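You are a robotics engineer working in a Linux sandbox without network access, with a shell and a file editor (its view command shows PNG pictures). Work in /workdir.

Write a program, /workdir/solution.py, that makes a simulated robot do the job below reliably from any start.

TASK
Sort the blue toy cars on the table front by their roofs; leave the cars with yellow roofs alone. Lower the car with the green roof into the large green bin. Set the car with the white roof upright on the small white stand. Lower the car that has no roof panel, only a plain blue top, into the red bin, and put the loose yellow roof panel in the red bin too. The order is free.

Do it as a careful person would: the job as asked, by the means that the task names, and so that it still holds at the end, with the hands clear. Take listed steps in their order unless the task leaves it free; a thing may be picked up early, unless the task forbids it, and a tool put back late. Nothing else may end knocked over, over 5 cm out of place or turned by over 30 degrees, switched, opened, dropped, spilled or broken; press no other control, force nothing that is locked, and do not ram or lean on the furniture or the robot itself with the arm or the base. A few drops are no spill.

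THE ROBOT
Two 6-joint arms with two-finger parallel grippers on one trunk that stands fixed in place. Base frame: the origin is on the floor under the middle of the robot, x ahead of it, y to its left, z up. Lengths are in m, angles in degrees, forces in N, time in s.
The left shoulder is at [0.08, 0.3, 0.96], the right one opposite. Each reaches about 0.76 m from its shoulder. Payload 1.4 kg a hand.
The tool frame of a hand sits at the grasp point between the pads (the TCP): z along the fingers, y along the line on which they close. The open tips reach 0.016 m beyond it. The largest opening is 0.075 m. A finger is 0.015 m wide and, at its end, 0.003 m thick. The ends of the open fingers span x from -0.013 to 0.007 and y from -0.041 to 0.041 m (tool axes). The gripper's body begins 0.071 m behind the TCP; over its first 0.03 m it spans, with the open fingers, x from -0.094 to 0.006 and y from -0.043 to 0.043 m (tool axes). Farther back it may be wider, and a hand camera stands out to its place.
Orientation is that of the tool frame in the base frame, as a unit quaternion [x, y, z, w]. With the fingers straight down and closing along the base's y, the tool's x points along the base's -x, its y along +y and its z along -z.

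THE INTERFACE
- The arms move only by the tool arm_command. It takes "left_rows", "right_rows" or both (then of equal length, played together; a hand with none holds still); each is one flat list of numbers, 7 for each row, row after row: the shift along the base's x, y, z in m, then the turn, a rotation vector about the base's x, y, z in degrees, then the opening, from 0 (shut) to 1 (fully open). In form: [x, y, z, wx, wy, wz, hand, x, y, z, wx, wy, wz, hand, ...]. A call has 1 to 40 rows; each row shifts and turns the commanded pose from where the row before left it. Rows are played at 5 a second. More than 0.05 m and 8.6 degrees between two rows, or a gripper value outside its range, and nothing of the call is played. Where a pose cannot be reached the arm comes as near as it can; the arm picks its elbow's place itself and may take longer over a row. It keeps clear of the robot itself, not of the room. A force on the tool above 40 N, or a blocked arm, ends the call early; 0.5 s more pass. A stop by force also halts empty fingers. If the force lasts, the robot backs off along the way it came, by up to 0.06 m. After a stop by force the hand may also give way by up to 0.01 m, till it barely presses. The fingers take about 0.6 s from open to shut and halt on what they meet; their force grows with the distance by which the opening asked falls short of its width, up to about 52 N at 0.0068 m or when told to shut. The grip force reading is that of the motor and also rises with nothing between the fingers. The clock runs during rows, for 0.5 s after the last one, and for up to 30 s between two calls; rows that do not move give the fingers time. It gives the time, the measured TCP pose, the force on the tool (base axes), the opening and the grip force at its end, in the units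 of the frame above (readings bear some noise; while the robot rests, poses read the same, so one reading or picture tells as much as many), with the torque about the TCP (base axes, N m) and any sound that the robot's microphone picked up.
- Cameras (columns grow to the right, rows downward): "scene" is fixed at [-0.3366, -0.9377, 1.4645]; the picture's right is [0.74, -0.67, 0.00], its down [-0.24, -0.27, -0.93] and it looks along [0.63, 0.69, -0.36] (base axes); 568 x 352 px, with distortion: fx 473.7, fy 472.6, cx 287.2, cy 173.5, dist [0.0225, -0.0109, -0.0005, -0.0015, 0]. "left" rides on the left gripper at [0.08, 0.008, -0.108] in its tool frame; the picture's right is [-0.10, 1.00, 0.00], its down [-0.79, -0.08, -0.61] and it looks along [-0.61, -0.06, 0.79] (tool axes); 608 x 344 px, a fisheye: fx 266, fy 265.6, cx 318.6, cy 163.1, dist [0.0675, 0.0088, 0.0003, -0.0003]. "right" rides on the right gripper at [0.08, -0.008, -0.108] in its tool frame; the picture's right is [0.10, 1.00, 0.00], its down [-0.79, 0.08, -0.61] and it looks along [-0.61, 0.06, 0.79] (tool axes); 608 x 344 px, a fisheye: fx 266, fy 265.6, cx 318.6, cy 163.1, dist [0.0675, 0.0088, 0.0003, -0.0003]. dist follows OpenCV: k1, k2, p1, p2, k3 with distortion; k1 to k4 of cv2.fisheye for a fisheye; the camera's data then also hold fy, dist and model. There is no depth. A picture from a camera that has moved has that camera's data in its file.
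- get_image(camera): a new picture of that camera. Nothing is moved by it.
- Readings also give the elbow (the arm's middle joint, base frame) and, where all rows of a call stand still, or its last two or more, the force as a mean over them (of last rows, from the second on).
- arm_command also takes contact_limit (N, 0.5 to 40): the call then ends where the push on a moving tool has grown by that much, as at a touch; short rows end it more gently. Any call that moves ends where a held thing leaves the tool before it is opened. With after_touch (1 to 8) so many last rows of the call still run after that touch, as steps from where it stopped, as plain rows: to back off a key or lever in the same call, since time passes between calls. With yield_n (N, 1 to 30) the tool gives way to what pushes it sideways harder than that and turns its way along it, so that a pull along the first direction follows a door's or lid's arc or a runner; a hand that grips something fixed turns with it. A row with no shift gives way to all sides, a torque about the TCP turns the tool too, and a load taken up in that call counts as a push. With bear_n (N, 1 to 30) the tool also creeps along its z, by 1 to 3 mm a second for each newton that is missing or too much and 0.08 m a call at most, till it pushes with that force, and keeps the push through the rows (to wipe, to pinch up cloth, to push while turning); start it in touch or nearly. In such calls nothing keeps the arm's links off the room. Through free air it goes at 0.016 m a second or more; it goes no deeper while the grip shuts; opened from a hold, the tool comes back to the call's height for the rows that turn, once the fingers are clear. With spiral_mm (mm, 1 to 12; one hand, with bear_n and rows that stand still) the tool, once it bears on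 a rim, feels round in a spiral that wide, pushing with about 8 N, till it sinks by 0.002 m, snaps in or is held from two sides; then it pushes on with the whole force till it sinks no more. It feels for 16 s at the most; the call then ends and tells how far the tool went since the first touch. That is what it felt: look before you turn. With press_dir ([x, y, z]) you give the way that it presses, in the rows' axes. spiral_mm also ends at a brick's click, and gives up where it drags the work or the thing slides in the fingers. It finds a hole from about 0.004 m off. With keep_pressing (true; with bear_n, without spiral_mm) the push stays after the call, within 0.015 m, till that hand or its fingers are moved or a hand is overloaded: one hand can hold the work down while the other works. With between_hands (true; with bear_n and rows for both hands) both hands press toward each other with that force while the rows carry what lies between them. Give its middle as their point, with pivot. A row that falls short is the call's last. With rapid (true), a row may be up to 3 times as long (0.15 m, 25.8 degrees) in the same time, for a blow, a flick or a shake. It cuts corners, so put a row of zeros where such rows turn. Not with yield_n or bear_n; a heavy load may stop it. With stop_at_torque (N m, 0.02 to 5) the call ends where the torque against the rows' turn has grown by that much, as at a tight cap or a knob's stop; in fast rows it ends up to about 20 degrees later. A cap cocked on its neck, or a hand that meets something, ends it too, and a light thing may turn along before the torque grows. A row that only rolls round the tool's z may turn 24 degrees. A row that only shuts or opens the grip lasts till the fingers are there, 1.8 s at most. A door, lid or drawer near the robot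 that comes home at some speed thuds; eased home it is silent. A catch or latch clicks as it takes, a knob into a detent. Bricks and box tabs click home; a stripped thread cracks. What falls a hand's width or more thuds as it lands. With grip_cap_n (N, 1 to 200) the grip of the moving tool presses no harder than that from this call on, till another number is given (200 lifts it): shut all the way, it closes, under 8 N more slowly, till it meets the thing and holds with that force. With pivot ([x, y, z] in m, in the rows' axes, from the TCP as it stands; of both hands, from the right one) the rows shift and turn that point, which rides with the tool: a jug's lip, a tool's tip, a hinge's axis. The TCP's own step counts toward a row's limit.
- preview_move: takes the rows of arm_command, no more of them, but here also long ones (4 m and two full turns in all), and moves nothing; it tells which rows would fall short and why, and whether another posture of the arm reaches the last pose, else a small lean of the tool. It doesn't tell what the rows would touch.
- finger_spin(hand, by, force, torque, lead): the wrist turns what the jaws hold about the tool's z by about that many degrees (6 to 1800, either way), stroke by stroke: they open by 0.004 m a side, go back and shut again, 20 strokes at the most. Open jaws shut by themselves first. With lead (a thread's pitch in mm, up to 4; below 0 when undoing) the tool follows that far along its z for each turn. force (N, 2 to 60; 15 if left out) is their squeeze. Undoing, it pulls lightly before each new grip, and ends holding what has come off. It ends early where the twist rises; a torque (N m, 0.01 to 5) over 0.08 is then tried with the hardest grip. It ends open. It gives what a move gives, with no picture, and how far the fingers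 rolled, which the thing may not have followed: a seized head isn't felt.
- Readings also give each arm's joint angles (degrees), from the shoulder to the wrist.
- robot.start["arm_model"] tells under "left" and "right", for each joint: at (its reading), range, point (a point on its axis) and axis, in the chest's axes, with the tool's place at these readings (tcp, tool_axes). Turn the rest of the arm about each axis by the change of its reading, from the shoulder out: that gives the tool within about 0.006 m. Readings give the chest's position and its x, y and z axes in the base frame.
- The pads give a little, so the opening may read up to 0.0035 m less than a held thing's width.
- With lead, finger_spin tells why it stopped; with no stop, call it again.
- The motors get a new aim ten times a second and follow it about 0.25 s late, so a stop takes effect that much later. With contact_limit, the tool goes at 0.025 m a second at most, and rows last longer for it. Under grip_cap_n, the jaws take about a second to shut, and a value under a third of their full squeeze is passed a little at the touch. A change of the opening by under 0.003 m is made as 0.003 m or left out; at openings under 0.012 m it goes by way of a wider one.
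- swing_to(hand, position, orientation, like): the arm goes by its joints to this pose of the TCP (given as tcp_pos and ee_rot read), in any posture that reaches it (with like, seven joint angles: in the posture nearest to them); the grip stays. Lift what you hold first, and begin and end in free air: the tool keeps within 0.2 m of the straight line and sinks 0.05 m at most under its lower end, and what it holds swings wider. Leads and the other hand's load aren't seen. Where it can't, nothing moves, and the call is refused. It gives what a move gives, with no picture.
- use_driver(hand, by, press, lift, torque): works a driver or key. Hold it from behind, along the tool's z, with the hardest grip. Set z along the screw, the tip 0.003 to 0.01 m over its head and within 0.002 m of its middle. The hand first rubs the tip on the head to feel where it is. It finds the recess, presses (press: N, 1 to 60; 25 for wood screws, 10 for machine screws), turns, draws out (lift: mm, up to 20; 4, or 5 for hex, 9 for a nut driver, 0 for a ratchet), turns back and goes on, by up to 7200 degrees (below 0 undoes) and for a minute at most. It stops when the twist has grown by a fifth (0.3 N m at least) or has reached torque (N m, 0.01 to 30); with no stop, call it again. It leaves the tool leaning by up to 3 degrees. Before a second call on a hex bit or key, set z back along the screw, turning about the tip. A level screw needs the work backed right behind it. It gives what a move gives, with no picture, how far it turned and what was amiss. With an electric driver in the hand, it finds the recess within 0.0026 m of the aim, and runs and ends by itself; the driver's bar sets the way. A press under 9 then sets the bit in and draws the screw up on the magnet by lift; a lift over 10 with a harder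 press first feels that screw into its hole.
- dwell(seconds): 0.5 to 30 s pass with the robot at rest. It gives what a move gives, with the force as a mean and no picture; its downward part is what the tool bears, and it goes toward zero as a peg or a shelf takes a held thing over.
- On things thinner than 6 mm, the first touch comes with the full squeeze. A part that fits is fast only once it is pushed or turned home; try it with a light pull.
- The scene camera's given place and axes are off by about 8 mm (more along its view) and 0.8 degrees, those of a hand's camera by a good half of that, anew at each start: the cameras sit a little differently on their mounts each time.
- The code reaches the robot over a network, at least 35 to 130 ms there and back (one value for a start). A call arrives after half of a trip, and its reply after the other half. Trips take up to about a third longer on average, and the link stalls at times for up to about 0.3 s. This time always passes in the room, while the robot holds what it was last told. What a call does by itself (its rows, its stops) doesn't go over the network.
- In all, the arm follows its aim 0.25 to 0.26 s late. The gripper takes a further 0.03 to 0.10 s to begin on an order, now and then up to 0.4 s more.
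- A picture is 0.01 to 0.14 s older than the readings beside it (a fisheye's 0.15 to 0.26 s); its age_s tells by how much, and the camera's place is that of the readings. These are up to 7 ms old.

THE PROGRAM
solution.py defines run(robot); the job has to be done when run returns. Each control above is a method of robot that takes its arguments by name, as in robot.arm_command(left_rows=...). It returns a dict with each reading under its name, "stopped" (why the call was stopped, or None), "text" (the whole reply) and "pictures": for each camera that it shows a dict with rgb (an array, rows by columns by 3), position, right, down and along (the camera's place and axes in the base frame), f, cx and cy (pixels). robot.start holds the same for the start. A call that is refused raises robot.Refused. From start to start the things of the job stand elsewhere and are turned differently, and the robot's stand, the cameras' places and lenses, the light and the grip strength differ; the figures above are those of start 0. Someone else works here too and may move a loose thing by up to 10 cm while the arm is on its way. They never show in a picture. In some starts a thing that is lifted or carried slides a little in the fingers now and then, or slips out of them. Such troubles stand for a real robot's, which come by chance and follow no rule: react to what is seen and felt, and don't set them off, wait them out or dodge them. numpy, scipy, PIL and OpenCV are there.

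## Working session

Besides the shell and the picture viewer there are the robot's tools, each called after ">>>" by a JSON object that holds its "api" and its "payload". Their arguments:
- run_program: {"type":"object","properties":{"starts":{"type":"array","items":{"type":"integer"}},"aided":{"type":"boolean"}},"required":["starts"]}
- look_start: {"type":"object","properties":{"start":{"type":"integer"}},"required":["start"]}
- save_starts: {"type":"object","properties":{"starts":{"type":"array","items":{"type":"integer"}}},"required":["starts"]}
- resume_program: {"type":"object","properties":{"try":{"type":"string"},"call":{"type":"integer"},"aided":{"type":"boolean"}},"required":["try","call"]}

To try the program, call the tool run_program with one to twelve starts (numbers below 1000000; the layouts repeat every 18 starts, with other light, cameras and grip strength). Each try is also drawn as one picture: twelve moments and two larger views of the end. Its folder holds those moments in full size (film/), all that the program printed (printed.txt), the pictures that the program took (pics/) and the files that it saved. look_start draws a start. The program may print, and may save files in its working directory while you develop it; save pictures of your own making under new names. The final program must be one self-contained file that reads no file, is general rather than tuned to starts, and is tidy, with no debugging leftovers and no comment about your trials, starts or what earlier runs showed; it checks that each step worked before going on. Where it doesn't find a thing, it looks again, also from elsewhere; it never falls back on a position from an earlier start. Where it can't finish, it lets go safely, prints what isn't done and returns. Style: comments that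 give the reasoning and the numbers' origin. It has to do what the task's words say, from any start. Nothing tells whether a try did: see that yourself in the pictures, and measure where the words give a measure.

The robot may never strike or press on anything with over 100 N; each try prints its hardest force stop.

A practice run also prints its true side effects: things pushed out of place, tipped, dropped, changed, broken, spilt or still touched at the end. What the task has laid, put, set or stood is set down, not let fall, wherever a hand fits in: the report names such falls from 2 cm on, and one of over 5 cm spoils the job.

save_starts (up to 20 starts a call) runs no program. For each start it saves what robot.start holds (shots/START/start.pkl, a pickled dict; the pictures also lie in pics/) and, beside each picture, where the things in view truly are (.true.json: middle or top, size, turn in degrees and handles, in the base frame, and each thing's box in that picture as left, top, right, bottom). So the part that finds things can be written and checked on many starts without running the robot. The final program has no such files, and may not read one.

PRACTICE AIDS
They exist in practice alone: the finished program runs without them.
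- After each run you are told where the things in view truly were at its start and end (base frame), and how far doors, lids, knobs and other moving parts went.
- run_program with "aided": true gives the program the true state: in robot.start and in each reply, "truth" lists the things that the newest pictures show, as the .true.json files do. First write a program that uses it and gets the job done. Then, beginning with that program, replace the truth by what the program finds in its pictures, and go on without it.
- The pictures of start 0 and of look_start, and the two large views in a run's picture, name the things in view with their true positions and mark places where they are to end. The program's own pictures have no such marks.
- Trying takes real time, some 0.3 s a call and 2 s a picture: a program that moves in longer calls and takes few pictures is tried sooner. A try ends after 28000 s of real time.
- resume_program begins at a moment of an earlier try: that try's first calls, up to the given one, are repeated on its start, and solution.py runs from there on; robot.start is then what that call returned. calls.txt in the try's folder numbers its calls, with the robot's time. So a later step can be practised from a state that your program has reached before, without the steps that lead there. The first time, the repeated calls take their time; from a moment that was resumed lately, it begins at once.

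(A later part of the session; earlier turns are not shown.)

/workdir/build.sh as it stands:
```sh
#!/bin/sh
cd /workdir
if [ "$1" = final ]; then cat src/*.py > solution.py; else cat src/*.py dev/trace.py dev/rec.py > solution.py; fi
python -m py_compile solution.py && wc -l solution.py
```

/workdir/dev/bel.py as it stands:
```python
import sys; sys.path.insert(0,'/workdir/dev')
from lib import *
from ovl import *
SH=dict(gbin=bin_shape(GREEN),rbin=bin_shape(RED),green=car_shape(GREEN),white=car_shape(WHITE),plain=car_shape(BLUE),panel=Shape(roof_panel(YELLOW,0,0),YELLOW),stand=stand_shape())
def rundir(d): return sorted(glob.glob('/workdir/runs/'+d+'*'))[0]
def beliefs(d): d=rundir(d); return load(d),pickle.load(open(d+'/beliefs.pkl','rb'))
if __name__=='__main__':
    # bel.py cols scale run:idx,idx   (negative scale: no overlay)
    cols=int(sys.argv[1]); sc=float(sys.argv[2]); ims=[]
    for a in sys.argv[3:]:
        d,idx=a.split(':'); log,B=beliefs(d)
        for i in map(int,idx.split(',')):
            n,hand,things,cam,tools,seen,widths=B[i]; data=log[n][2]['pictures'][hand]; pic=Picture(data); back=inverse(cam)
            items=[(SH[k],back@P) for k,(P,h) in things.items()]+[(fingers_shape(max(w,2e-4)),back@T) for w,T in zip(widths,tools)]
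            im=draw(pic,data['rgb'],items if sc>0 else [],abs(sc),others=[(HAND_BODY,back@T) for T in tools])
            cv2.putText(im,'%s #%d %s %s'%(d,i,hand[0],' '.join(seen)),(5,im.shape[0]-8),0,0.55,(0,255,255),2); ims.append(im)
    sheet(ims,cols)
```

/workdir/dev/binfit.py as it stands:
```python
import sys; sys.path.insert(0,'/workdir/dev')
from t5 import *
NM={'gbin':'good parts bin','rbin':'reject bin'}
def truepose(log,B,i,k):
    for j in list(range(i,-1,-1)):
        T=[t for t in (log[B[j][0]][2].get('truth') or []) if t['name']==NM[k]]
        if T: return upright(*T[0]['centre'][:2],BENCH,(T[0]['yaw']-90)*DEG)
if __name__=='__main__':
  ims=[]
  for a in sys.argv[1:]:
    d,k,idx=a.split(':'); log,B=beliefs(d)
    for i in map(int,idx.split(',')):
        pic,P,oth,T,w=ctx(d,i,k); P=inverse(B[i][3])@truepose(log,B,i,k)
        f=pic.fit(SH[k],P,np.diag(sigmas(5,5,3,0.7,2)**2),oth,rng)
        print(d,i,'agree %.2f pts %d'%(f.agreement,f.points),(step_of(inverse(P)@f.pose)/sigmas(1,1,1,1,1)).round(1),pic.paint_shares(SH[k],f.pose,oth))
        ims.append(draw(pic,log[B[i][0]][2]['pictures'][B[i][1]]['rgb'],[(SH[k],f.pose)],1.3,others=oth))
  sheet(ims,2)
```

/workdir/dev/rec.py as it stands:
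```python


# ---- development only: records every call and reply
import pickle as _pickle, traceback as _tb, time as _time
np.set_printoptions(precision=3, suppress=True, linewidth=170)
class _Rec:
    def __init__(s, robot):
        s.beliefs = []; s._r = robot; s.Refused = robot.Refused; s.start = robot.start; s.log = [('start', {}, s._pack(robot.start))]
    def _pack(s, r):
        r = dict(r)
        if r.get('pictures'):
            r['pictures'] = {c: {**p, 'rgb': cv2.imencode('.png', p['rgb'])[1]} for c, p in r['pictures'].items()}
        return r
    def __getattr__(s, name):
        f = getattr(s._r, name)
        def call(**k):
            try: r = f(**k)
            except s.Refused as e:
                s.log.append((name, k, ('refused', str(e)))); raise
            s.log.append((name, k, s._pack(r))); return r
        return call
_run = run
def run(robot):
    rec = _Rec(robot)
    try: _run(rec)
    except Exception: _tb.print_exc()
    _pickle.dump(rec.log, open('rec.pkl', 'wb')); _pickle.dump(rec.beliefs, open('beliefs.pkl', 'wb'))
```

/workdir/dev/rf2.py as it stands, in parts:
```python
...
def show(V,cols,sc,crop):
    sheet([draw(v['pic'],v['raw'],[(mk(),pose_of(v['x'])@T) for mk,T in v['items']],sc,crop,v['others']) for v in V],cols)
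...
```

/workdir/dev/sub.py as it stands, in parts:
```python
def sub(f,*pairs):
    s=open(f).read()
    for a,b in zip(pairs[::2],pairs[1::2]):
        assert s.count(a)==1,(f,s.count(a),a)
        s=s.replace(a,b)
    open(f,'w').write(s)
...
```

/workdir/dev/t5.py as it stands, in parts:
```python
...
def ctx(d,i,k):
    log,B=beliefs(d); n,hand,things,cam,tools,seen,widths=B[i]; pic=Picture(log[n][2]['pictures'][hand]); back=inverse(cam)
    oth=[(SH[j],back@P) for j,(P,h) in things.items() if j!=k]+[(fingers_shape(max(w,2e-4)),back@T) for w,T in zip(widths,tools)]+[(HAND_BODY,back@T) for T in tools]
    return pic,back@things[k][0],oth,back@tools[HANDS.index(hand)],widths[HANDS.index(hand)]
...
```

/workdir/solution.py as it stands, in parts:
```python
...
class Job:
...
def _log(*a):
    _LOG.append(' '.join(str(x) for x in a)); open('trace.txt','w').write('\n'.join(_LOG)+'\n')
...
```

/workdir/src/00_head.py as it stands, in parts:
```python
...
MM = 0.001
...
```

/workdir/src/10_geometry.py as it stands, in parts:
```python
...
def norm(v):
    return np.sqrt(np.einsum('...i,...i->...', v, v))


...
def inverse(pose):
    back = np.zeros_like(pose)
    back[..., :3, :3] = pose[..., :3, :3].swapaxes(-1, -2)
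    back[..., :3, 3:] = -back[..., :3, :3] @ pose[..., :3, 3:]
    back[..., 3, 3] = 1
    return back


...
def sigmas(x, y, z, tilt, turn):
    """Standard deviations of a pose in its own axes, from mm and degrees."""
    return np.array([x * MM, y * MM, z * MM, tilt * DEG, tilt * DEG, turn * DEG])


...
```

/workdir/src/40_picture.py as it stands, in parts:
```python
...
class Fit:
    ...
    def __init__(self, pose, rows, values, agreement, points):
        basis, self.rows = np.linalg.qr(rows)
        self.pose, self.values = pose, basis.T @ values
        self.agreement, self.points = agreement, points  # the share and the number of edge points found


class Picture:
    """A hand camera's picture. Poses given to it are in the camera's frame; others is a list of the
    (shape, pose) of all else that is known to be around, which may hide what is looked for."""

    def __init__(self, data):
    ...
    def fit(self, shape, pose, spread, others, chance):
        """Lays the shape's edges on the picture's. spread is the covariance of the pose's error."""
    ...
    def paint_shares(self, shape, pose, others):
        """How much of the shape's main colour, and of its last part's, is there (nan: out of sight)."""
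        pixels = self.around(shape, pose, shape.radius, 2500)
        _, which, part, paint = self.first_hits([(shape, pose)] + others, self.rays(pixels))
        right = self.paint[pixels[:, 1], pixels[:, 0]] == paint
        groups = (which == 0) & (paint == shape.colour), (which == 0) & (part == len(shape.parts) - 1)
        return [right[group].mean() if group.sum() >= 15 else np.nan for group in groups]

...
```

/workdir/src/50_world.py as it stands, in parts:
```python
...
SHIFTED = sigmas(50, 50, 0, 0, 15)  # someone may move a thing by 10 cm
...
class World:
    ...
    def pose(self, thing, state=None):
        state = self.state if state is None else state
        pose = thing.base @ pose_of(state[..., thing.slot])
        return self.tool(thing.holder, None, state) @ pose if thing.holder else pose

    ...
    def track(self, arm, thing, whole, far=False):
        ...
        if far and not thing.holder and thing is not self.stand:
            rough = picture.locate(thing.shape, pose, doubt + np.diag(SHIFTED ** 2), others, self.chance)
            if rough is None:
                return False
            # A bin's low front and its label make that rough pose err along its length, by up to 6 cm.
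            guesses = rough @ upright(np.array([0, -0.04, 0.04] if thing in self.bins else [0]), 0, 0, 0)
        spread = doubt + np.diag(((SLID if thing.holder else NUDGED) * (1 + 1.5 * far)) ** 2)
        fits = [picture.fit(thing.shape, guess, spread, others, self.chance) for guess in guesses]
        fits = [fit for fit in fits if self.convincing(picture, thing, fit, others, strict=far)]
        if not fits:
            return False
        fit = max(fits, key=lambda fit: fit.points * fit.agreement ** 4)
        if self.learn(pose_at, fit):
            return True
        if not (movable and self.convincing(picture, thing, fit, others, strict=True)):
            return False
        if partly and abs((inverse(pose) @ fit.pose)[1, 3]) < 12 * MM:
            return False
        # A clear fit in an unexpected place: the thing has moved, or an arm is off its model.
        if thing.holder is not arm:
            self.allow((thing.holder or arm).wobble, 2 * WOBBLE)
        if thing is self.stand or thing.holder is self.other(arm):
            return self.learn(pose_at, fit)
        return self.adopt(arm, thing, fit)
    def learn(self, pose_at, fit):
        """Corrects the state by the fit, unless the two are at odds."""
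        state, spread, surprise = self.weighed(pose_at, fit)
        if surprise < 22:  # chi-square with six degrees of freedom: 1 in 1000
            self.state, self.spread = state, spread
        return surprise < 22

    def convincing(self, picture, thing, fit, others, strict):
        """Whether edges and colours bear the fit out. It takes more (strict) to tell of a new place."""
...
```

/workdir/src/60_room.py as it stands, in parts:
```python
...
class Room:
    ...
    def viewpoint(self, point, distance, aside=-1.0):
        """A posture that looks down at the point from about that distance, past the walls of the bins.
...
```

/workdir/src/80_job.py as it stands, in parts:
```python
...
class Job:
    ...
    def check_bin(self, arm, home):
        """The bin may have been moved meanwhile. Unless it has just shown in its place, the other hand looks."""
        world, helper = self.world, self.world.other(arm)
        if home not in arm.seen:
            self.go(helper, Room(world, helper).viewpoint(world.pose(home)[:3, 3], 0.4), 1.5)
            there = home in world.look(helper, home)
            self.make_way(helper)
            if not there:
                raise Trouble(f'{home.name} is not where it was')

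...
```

```bash
cd /workdir; export OMP_NUM_THREADS=1; cat dev/t5.py | head -30; cat > dev/front.py <<'E'
import sys; sys.path.insert(0,'/workdir/dev')
from t5 import *
from binfit import truepose
import copy
ALT={}
for b in('gbin','rbin'):
    s=copy.copy(SH[b]); s.glossy=s.glossy[s.planes[s.glossy,0]<0.5]; ALT[b]=s
rows=[]
for d in sorted(sum([glob.glob('/workdir/runs/'+a+'*') for a in sys.argv[1:]],[])):
    d=d.split('/')[-1]
    try: log,B=beliefs(d)
    except Exception: continue
    for i,(n,hand,things,cam,tools,seen,widths) in enumerate(B):
      for b in ALT:
        if b not in things or i<8: continue
        P0=truepose(log,B,i,b)
        if P0 is None: continue
        P0=inverse(cam)@P0
        if norm(P0[:3,3])>0.55: continue
        eye=inverse(P0)[:3,3]
        if eye[0]<0.11: continue
        pic,P,oth,T,w=ctx(d,i,b)
        if norm((P-P0)[:3,3])>0.02: P=P0
        S=np.diag(sigmas(4,4,2,0.5,2)**2); r=[]
        for sh in(SH[b],ALT[b]):
            f=pic.fit(sh,P,S,oth,rng)
            if f is None: r+=[np.nan]*4; continue
            C=np.linalg.inv(f.rows.T@f.rows+np.linalg.inv(S+np.diag(SHIFTED**2)))
            r+=[f.agreement,f.points,np.sqrt(C[0,0])/MM,pic.paint_shares(sh,f.pose,oth)[0]]
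        if not np.allclose(r[1],r[5],atol=3,equal_nan=True): rows.append(r); print(d,i,b,np.round(r,2)) if not r[4]>0.8 or not r[7]>0.8 else None
R=np.array(rows); print(len(R),np.nanmean(R,0),np.nanmedian(R,0))
E
python dev/front.py 029 027_start19 027_start73 > /tmp/f1 & python dev/front.py 031 > /tmp/f2; wait; cat /tmp/f1 /tmp/f2
```

```text
import sys; sys.path.insert(0,'/workdir/dev')
from bel import *
rng=np.random.default_rng(0)
def ctx(d,i,k):
    log,B=beliefs(d); n,hand,things,cam,tools,seen,widths=B[i]; pic=Picture(log[n][2]['pictures'][hand]); back=inverse(cam)
    oth=[(SH[j],back@P) for j,(P,h) in things.items() if j!=k]+[(fingers_shape(max(w,2e-4)),back@T) for w,T in zip(widths,tools)]+[(HAND_BODY,back@T) for T in tools]
    return pic,back@things[k][0],oth,back@tools[HANDS.index(hand)],widths[HANDS.index(hand)]
if __name__=='__main__':
  for d,I in (('015_start4',[44,45,46,48,50]),('014_start14',[22,23,24]),('015_start7',[55,56,58]),('015_start9',[53,54,55]),('015_start5',[22,23])):
    for i in I:
        pic,P,oth,T,w=ctx(d,i,'plain'); f=pic.fit(SH['plain'],P,np.diag(sigmas(5,5,5,5,5)**2),oth,rng)
        if f is None: continue
        L=inverse(f.pose)@T; tips=moved(L,TIP*[1,w,1])/MM
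        print(d,i,'%.2f'%f.agreement,'tips z',tips[:,2].round(1),'x %.1f'%tips[:,0].mean(),'lean %.1f'%np.degrees(np.arctan2(L[0,2],-L[2,2])),'w %.1f'%(w/MM))
  for d,i in (('015_start1',36),('015_start1',46),('015_start1',66),('014_start14',36),('015_start1',34)):
    pic,P,oth,T,w=ctx(d,i,'panel'); px=pic.around(SH['panel'],P,0.04,2500); _,wh,_,_=pic.first_hits([(SH['panel'],P)]+oth,pic.rays(px))
    hsv=cv2.cvtColor(pic.rgb+6,cv2.COLOR_RGB2HSV)[px[:,1],px[:,0]]; hsv[:,0]=(hsv[:,0]+180)%360-180
    print(d,i,'panel',np.percentile(hsv[wh==0],[10,50,90],axis=0).T.round(2).tolist(),'bin hue',np.percentile(hsv[wh>0,0],[10,50,90,99]).round())
027_start19 58 gbin [ 0.98 44.    0.58  0.98  0.73 36.    0.68  0.94]
027_start19 60 gbin [ 0.96 46.    0.57  0.98  0.79 41.    0.65  0.94]
027_start19 61 gbin [ 1.   38.    0.74  0.98  0.78 31.    0.89  0.93]
027_start73 61 gbin [ 0.95 40.    0.69  0.97  0.8  35.    0.69  0.93]
027_start73 63 gbin [ 0.91 42.    0.55  0.98  0.74 35.    0.68  0.95]
029_start13 8 gbin [  0.96  70.     2.18   1.     0.64 103.     0.78   0.95]
029_start13 11 gbin [ 0.86 30.    6.9   1.    0.72 50.    0.9   0.89]
029_start13 12 gbin [ 0.97 31.    2.49  1.    0.69 45.    1.47  0.91]
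029_start13 19 gbin [ 0.88 69.    1.85  0.96  0.51 97.    0.8   0.88]
029_start13 42 gbin [  0.89  50.     1.21   0.89   0.77 110.     1.03   0.75]
029_start3 8 gbin [  1.    69.     2.5    1.     0.77 118.     0.7    0.95]
029_start3 48 gbin [ 0.97 35.    1.25  0.97  0.49 51.    0.97  0.91]
029_start66 8 gbin [  0.94  80.     1.86   0.99   0.52 102.     0.86   0.94]
029_start66 9 gbin [  nan   nan   nan   nan  0.68 65.    1.18  0.77]
029_start66 17 gbin [  0.93  85.     1.11   0.92   0.54 106.     0.88   0.86]
029_start66 19 gbin [ 0.94 90.    1.01  0.98  0.78 84.    1.12  0.96]
029_start66 23 gbin [ 0.94 48.    3.03  0.99  0.59 82.    0.75  0.89]
029_start66 24 gbin [ 0.88 37.    1.43  0.99  0.61 76.    0.5   0.89]
029_start66 25 gbin [ 0.92 54.    1.82  0.99  0.58 86.    1.05  0.9 ]
029_start66 26 gbin [ 0.85 88.    1.08  0.99  0.71 80.    0.98  0.95]
029_start66 36 gbin [ 0.94 29.    1.15  0.97  0.55 65.    0.95  0.82]
029_start66 37 gbin [ 0.95 55.    1.47  0.99  0.58 83.    1.12  0.9 ]
029_start66 38 gbin [ 0.87 48.    3.21  0.98  0.63 82.    0.57  0.89]
029_start66 39 gbin [ 0.92 49.    3.15  0.99  0.61 86.    0.77  0.89]
029_start66 46 gbin [ 0.98 43.    1.22  0.91  0.63 86.    1.02  0.77]
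029_start73 61 rbin [  nan   nan   nan   nan  0.7  14.    4.05  0.67]
029_start73 62 rbin [ 0.79 15.    9.25  0.78  1.   23.    3.39  0.76]
029_start74 8 gbin [ 0.99 67.    2.25  0.99  0.61 95.    0.82  0.94]
029_start74 12 gbin [ 0.98 61.    2.39  1.    0.62 96.    0.82  0.95]
029_start74 18 gbin [ 0.88 50.   50.16  0.98  0.53 67.    1.05  0.93]
029_start74 22 gbin [  0.97  76.     0.89   0.97   0.68 117.     0.77   0.9 ]
029_start74 24 gbin [ 0.96 86.    1.37  0.99  0.79 78.    1.18  0.97]
029_start74 31 rbin [ 0.75 27.    3.54  0.99  0.58 31.    0.75  0.98]
029_start74 52 gbin [ 0.88 46.    1.08  0.97  0.52 67.    0.84  0.9 ]
029_start74 55 gbin [ 0.96 26.   50.14  0.99  0.73 35.    2.31  0.97]
029_start74 56 gbin [ 0.85 29.   50.14  0.98  0.78 38.    0.95  0.97]
029_start75 11 gbin [ 1.   33.    8.83  1.    0.43 38.    1.76  0.94]
029_start75 13 gbin [ 0.97 35.    4.12  1.    0.45 40.    1.93  0.95]
029_start75 18 gbin [  0.95  90.     0.99   0.97   0.61 111.     0.91   0.88]
029_start75 24 gbin [ 0.96 53.    1.49  0.99  0.68 73.    0.71  0.92]
029_start75 25 gbin [ 0.98 47.    1.37  0.98  0.66 67.    0.58  0.91]
029_start75 26 gbin [ 0.97 58.    2.08  0.98  0.69 83.    0.64  0.93]
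029_start75 38 gbin [  0.97  67.     1.1    0.99   0.69 116.     0.89   0.86]
029_start75 39 gbin [ 0.94 61.    1.76  0.98  0.69 84.    0.66  0.93]
029_start75 40 gbin [ 0.92 46.    2.91  0.98  0.66 73.    0.7   0.91]
029_start75 41 gbin [ 0.98 48.   16.99  0.98  0.66 73.    0.73  0.91]
029_start75 42 gbin [ 0.95 39.    1.33  0.98  0.62 63.    0.6   0.9 ]
029_start75 43 gbin [ 0.93 40.   50.15  0.98  0.63 64.    0.61  0.91]
029_start75 44 gbin [ 0.95 37.   50.16  0.97  0.66 64.    0.57  0.9 ]
029_start75 46 gbin [  0.94  67.     1.13   0.97   0.69 117.     0.91   0.86]
029_start75 47 gbin [ 0.97 57.    2.01  0.97  0.68 79.    0.66  0.92]
029_start75 48 gbin [ 0.96 47.    1.37  0.98  0.67 71.    0.78  0.9 ]
029_start75 49 gbin [ 0.96 47.   50.15  0.98  0.64 65.    0.61  0.91]
029_start75 50 gbin [ 0.96 54.    2.48  0.98  0.69 79.    0.64  0.92]
029_start75 57 gbin [ 0.89 33.    1.29  0.83  0.73 89.    1.06  0.7 ]
029_start75 60 gbin [ 0.71 68.    1.16  0.9   0.54 56.    1.78  0.87]
106 [ 0.94 56.06  9.03  0.98  0.78 80.31  0.94  0.93] [ 0.96 49.5   1.38  0.99  0.79 79.    0.77  0.95]
031_start76 8 gbin [ 1.   68.    2.22  0.99  0.62 98.    0.79  0.94]
031_start76 17 gbin [ 0.98 64.    2.14  0.98  0.58 93.    0.74  0.91]
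031_start76 18 rbin [  0.98  91.     1.49   1.     0.62 106.     0.76   0.98]
031_start76 23 gbin [ 1.   48.    1.22  0.99  0.53 52.    0.8   0.94]
031_start76 24 gbin [ 0.96 46.   50.14  1.    0.55 51.    1.47  0.93]
031_start76 25 gbin [ 0.98 49.    1.51  0.99  0.56 56.    1.36  0.95]
031_start76 34 rbin [  0.94  80.     1.25   0.99   0.62 101.     0.74   0.97]
031_start76 35 rbin [ 0.98 83.    1.3   1.    0.63 99.    0.76  0.99]
031_start76 37 gbin [ 0.98 48.    1.55  1.    0.58 60.    0.69  0.95]
031_start76 38 gbin [ 0.98 46.   50.12  0.99  0.51 51.    0.87  0.93]
031_start76 39 gbin [ 0.9  47.    3.04  0.99  0.49 52.    0.9   0.94]
031_start76 44 rbin [  0.98  84.     1.41   0.99   0.63 103.     0.73   0.96]
031_start76 46 gbin [ 0.91 43.    2.52  0.94  0.47 55.    0.89  0.88]
031_start77 8 gbin [ 0.92 71.    1.57  0.99  0.35 66.    0.73  0.92]
031_start77 10 gbin [  0.96  76.     1.96   1.     0.76 139.     0.86   0.93]
031_start77 19 gbin [  0.94  84.     1.01   0.98   0.66 130.     0.86   0.9 ]
031_start77 30 gbin [ 0.93 40.    2.03  0.98  0.67 74.    0.7   0.91]
031_start77 31 gbin [ 0.74 35.   50.15  0.99  0.72 80.    0.6   0.91]
031_start77 32 gbin [ 0.98 51.    2.4   0.98  0.69 84.    0.73  0.91]
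031_start77 33 gbin [  0.89 100.     1.06   0.99   0.79  93.     1.09   0.95]
031_start77 43 gbin [  1.    41.     1.1    0.98   0.8  112.     0.82   0.86]
031_start77 44 gbin [ 0.96 53.    2.18  0.99  0.68 81.    0.74  0.92]
031_start77 45 gbin [ 0.97 38.    2.13  0.99  0.68 76.    0.73  0.91]
031_start77 46 gbin [ 0.94 33.    1.83  0.98  0.71 75.    0.52  0.9 ]
031_start77 47 gbin [ 1.   44.    2.53  0.99  0.66 72.    0.69  0.92]
031_start78 8 gbin [ 1.   67.    2.05  1.    0.63 97.    0.82  0.95]
031_start78 13 gbin [ 0.97 62.    2.84  1.    0.61 92.    0.8   0.95]
031_start78 22 gbin [  0.97  74.     0.87   0.97   0.64 106.     0.75   0.9 ]
031_start78 60 gbin [ 0.9  46.    1.55  0.96  0.55 62.    0.54  0.93]
031_start78 62 gbin [ 0.82 32.    0.84  0.98  0.73 22.    0.84  0.95]
031_start79 8 gbin [  0.91  70.     1.99   1.     0.79 126.     0.68   0.95]
031_start79 17 gbin [  0.92  71.     2.48   0.96   0.64 100.     0.69   0.91]
031_start79 22 rbin [ 0.86 50.    0.75  0.99  0.7  45.    0.85  0.96]
031_start79 23 gbin [ 0.97 35.    2.27  1.    0.53 48.    0.86  0.93]
031_start79 24 gbin [ 0.95 37.    2.22  0.99  0.54 50.    1.    0.92]
031_start79 25 gbin [ 0.94 32.    0.94  0.99  0.5  46.    0.68  0.94]
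031_start79 26 gbin [ 0.96 93.    1.25  0.99  0.77 85.    1.32  0.97]
031_start79 37 gbin [ 0.86 30.    2.02  1.    0.43 40.    0.69  0.96]
031_start79 46 gbin [ 0.92 24.    2.74  0.92  0.45 41.    1.07  0.87]
031_start80 8 gbin [  0.9   66.     2.73   1.     0.63 101.     0.72   0.95]
031_start80 19 gbin [ 0.9  82.    0.86  0.96  0.48 90.    0.84  0.87]
031_start80 20 rbin [  0.9   89.     1.57   1.     0.62 111.     0.71   0.99]
031_start80 22 gbin [ 0.94 99.    0.83  0.99  0.8  91.    0.92  0.97]
031_start80 30 rbin [ 0.89 79.    1.19  0.99  0.62 98.    0.7   0.97]
031_start80 31 rbin [ 0.89 78.    1.35  0.99  0.58 96.    0.7   0.98]
031_start80 32 rbin [ 1.   36.    1.54  0.99  0.55 54.    0.93  0.98]
031_start80 40 rbin [  0.91  92.     0.82   0.98   0.74 114.     0.67   0.98]
031_start80 42 gbin [ 0.92 36.    1.06  0.93  0.5  60.    1.21  0.79]
031_start80 48 rbin [  nan   nan   nan   nan  0.79 27.    0.8   0.84]
031_start82 8 gbin [ 0.98 65.    2.68  0.99  0.6  98.    0.75  0.95]
031_start82 13 gbin [ 0.97 63.    2.88  1.    0.6  98.    0.75  0.95]
031_start82 22 gbin [  0.98  63.     2.77   0.97   0.64 107.     0.68   0.91]
031_start82 48 gbin [ 0.96 45.    1.83  0.99  0.71 55.    1.29  0.93]
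031_start82 49 gbin [ 0.97 33.   50.15  0.99  0.68 39.    2.06  0.95]
031_start82 56 gbin [ 0.98 49.    1.28  0.96  0.5  56.    0.88  0.91]
031_start84 8 gbin [  0.92  74.     1.43   0.99   0.53 104.     0.95   0.91]
031_start84 9 gbin [  nan   nan   nan   nan  0.65 63.    1.07  0.78]
031_start84 11 gbin [ 0.89 33.   22.27  1.    0.55 46.    1.18  0.9 ]
031_start84 12 gbin [ 0.97 36.   18.89  1.    0.59 43.    1.72  0.95]
031_start84 17 gbin [  0.93  76.     1.53   0.95   0.52 100.     0.91   0.86]
031_start84 19 gbin [ 0.95 90.    1.04  0.99  0.79 80.    1.2   0.97]
031_start84 23 gbin [ 0.89 34.    2.69  0.99  0.43 43.    0.62  0.9 ]
031_start84 24 gbin [ 0.92 34.    2.01  0.98  0.49 49.    0.59  0.89]
031_start84 25 gbin [ 0.95 42.    3.22  1.    0.5  64.    0.68  0.9 ]
031_start84 26 gbin [ 0.89 97.    0.85  0.98  0.79 89.    0.86  0.96]
031_start84 37 gbin [ 0.94 46.    1.24  1.    0.55 67.    0.7   0.91]
031_start84 38 gbin [ 0.85 28.    2.12  0.99  0.44 44.    0.57  0.9 ]
031_start84 39 gbin [ 0.88 36.    1.9   0.99  0.41 46.    0.73  0.9 ]
031_start84 46 gbin [ 0.97 32.    1.74  0.95  0.54 65.    1.1   0.8 ]
031_start85 8 gbin [ 0.94 67.    2.73  1.    0.6  99.    0.76  0.94]
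031_start85 17 gbin [ 0.91 63.    1.6   0.97  0.56 94.    0.74  0.91]
031_start86 8 gbin [  0.91  71.     2.27   0.99   0.63 102.     0.8    0.95]
031_start86 17 gbin [  0.92  69.     2.01   0.96   0.64 120.     0.75   0.9 ]
031_start86 18 rbin [  0.99  94.     1.4    1.     0.64 112.     0.78   0.98]
031_start86 24 gbin [ 0.98 43.   28.68  1.    0.79 54.    1.11  0.96]
031_start86 26 gbin [ 0.91 39.   18.05  1.    0.76 44.    2.28  0.98]
031_start86 35 rbin [  0.99  85.     1.69   0.99   0.63 104.     0.78   0.97]
031_start86 36 rbin [  1.    83.     1.51   0.99   0.63 104.     0.78   0.98]
031_start86 40 gbin [ 0.98 41.   20.34  1.    0.74 45.    1.52  0.96]
031_start86 45 rbin [  1.    88.     2.06   0.98   0.64 106.     0.81   0.95]
031_start86 47 gbin [ 0.94 29.    2.79  0.9   0.47 51.    1.11  0.83]
031_start87 8 gbin [  0.9   74.     1.95   0.99   0.6  114.     0.87   0.94]
031_start87 17 gbin [  0.91  82.     1.19   0.97   0.57 106.     0.86   0.9 ]
031_start87 40 gbin [ 0.88 30.    1.19  0.92  0.47 54.    1.14  0.79]
031_start87 43 gbin [ 0.62 36.    2.53  0.89  0.76 42.    2.23  0.9 ]
031_start88 8 gbin [  0.92  77.     2.23   1.     0.7  119.     0.75   0.95]
031_start88 11 gbin [ 0.86 24.   50.14  0.99  0.67 31.    1.68  0.93]
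031_start88 14 gbin [ 0.88 21.    2.69  0.92  0.65 69.    1.18  0.82]
031_start88 22 gbin [ 0.94 29.   48.09  1.    0.74 37.    1.52  0.93]
031_start88 28 gbin [  0.93  77.     1.76   0.97   0.6  114.     0.88   0.89]
031_start88 31 gbin [ 0.84 65.    0.97  0.99  0.73 61.    0.91  0.95]
031_start88 52 gbin [ 0.98 55.    2.23  0.96  0.59 71.    1.3   0.87]
031_start88 53 gbin [ 0.9  28.    4.24  0.97  0.71 64.    0.74  0.87]
031_start88 54 gbin [ 0.95 38.    3.24  0.96  0.58 60.    1.13  0.84]
166 [ 0.94 60.75  6.91  0.98  0.75 86.12  1.04  0.94] [ 0.95 63.    1.83  0.99  0.76 86.    0.83  0.95]
```

```bash
cd /workdir; export OMP_NUM_THREADS=1; cp -r src src_031; cat dev/sub.py; python - <<'E'
import sys; sys.path.insert(0,'dev')
from sub import *
sub('src/40_picture.py','''        self.agreement, self.points = agreement, points  # the share and the number of edge points found
''','''        self.agreement, self.points = agreement, points  # the share and the number of edge points found

    def fixes_place(self, spread):
        """Whether it tells x and y to 10 mm, with the rest known to that covariance. Parallel edges do not."""
        prior = np.linalg.inv(spread + np.diag(np.array([1, 1, 1e-10, 1e-10, 1e-10, 1e-10])))
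        return np.diag(np.linalg.inv(self.rows.T @ self.rows + prior))[:2].max() < (10 * MM) ** 2
''')
sub('src/50_world.py','''        fits = [fit for fit in fits if self.convincing(picture, thing, fit, others, strict=far)]
        if not fits:
            return False
        fit = max(fits, key=lambda fit: fit.points * fit.agreement ** 4)
        if self.learn(pose_at, fit):
            return True
''','''        fits = [fit for fit in fits if self.convincing(picture, thing, fit, others, strict=far)
                and (partly or thing not in self.bins or fit.fixes_place(spread))]
        if not fits:
            return False
        fit = max(fits, key=lambda fit: fit.points * fit.agreement ** 4)
        if self.learn(pose_at, fit):
            return not partly or fit.fixes_place(spread)
''')
sub('src/80_job.py','''        """The bin may have been moved meanwhile. Unless it has just shown in its place, the other hand looks."""
''','''        """The bin may have been moved meanwhile. Unless it has just shown in its place, the other hand looks,
        from so far aside that the ends of a side wall show."""
''','''viewpoint(world.pose(home)[:3, 3], 0.4), 1.5)''','''viewpoint(world.pose(home)[:3, 3], 0.4, aside=0.25), 1.5)''')
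E
./build.sh; sh dev/rep.sh
```

```text
def sub(f,*pairs):
    s=open(f).read()
    for a,b in zip(pairs[::2],pairs[1::2]):
        assert s.count(a)==1,(f,s.count(a),a)
        s=s.replace(a,b)
    open(f,'w').write(s)
def cut(f,a,b,new):
    s=open(f).read(); assert s.count(a)==1,(s.count(a),a); i=s.index(a); j=s.index(b,i) if b else len(s)
    open(f,'w').write(s[:i]+new+s[j:])
1832 solution.py
gbin view 37 seen 1.00 err med 2.9 p95 7.5 >12: 1 | moved: 111 found 111, unseen 0, false []
gbin top 16 seen 1.00 err med 2.9 p95 4.9 >12: 0 | moved: 48 found 0, unseen 48, false []
gbin side 344 seen 0.48 err med 1.9 p95 4.3 >12: 0 | moved: 120 found 0, unseen 114, false [14. 30. 34. 36. 60. 66.]
rbin view 76 seen 1.00 err med 2.4 p95 7.4 >12: 1 | moved: 228 found 226, unseen 0, false [73. 91.]
rbin top 35 seen 0.89 err med 2.1 p95 4.9 >12: 0 | moved: 105 found 0, unseen 104, false [38.]
rbin side 146 seen 0.47 err med 1.9 p95 5.3 >12: 0 | moved: 45 found 0, unseen 45, false []
unseen views []
big errors t3:8g=18 10:18r=17
```

```bash
cd /workdir; ./build.sh; cat >> solution.py <<'E'

_cb=Job.check_bin
def _check_bin(s,arm,home):
    own=home in arm.seen; arm.seen=[]
    try: _cb(s,arm,home); _log('HELPER ok own',own)
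    except Trouble:
        _log('HELPER FAIL own',own)
        if not own: raise
Job.check_bin=_check_bin
E
python -m py_compile solution.py
```

```text
1832 solution.py
```

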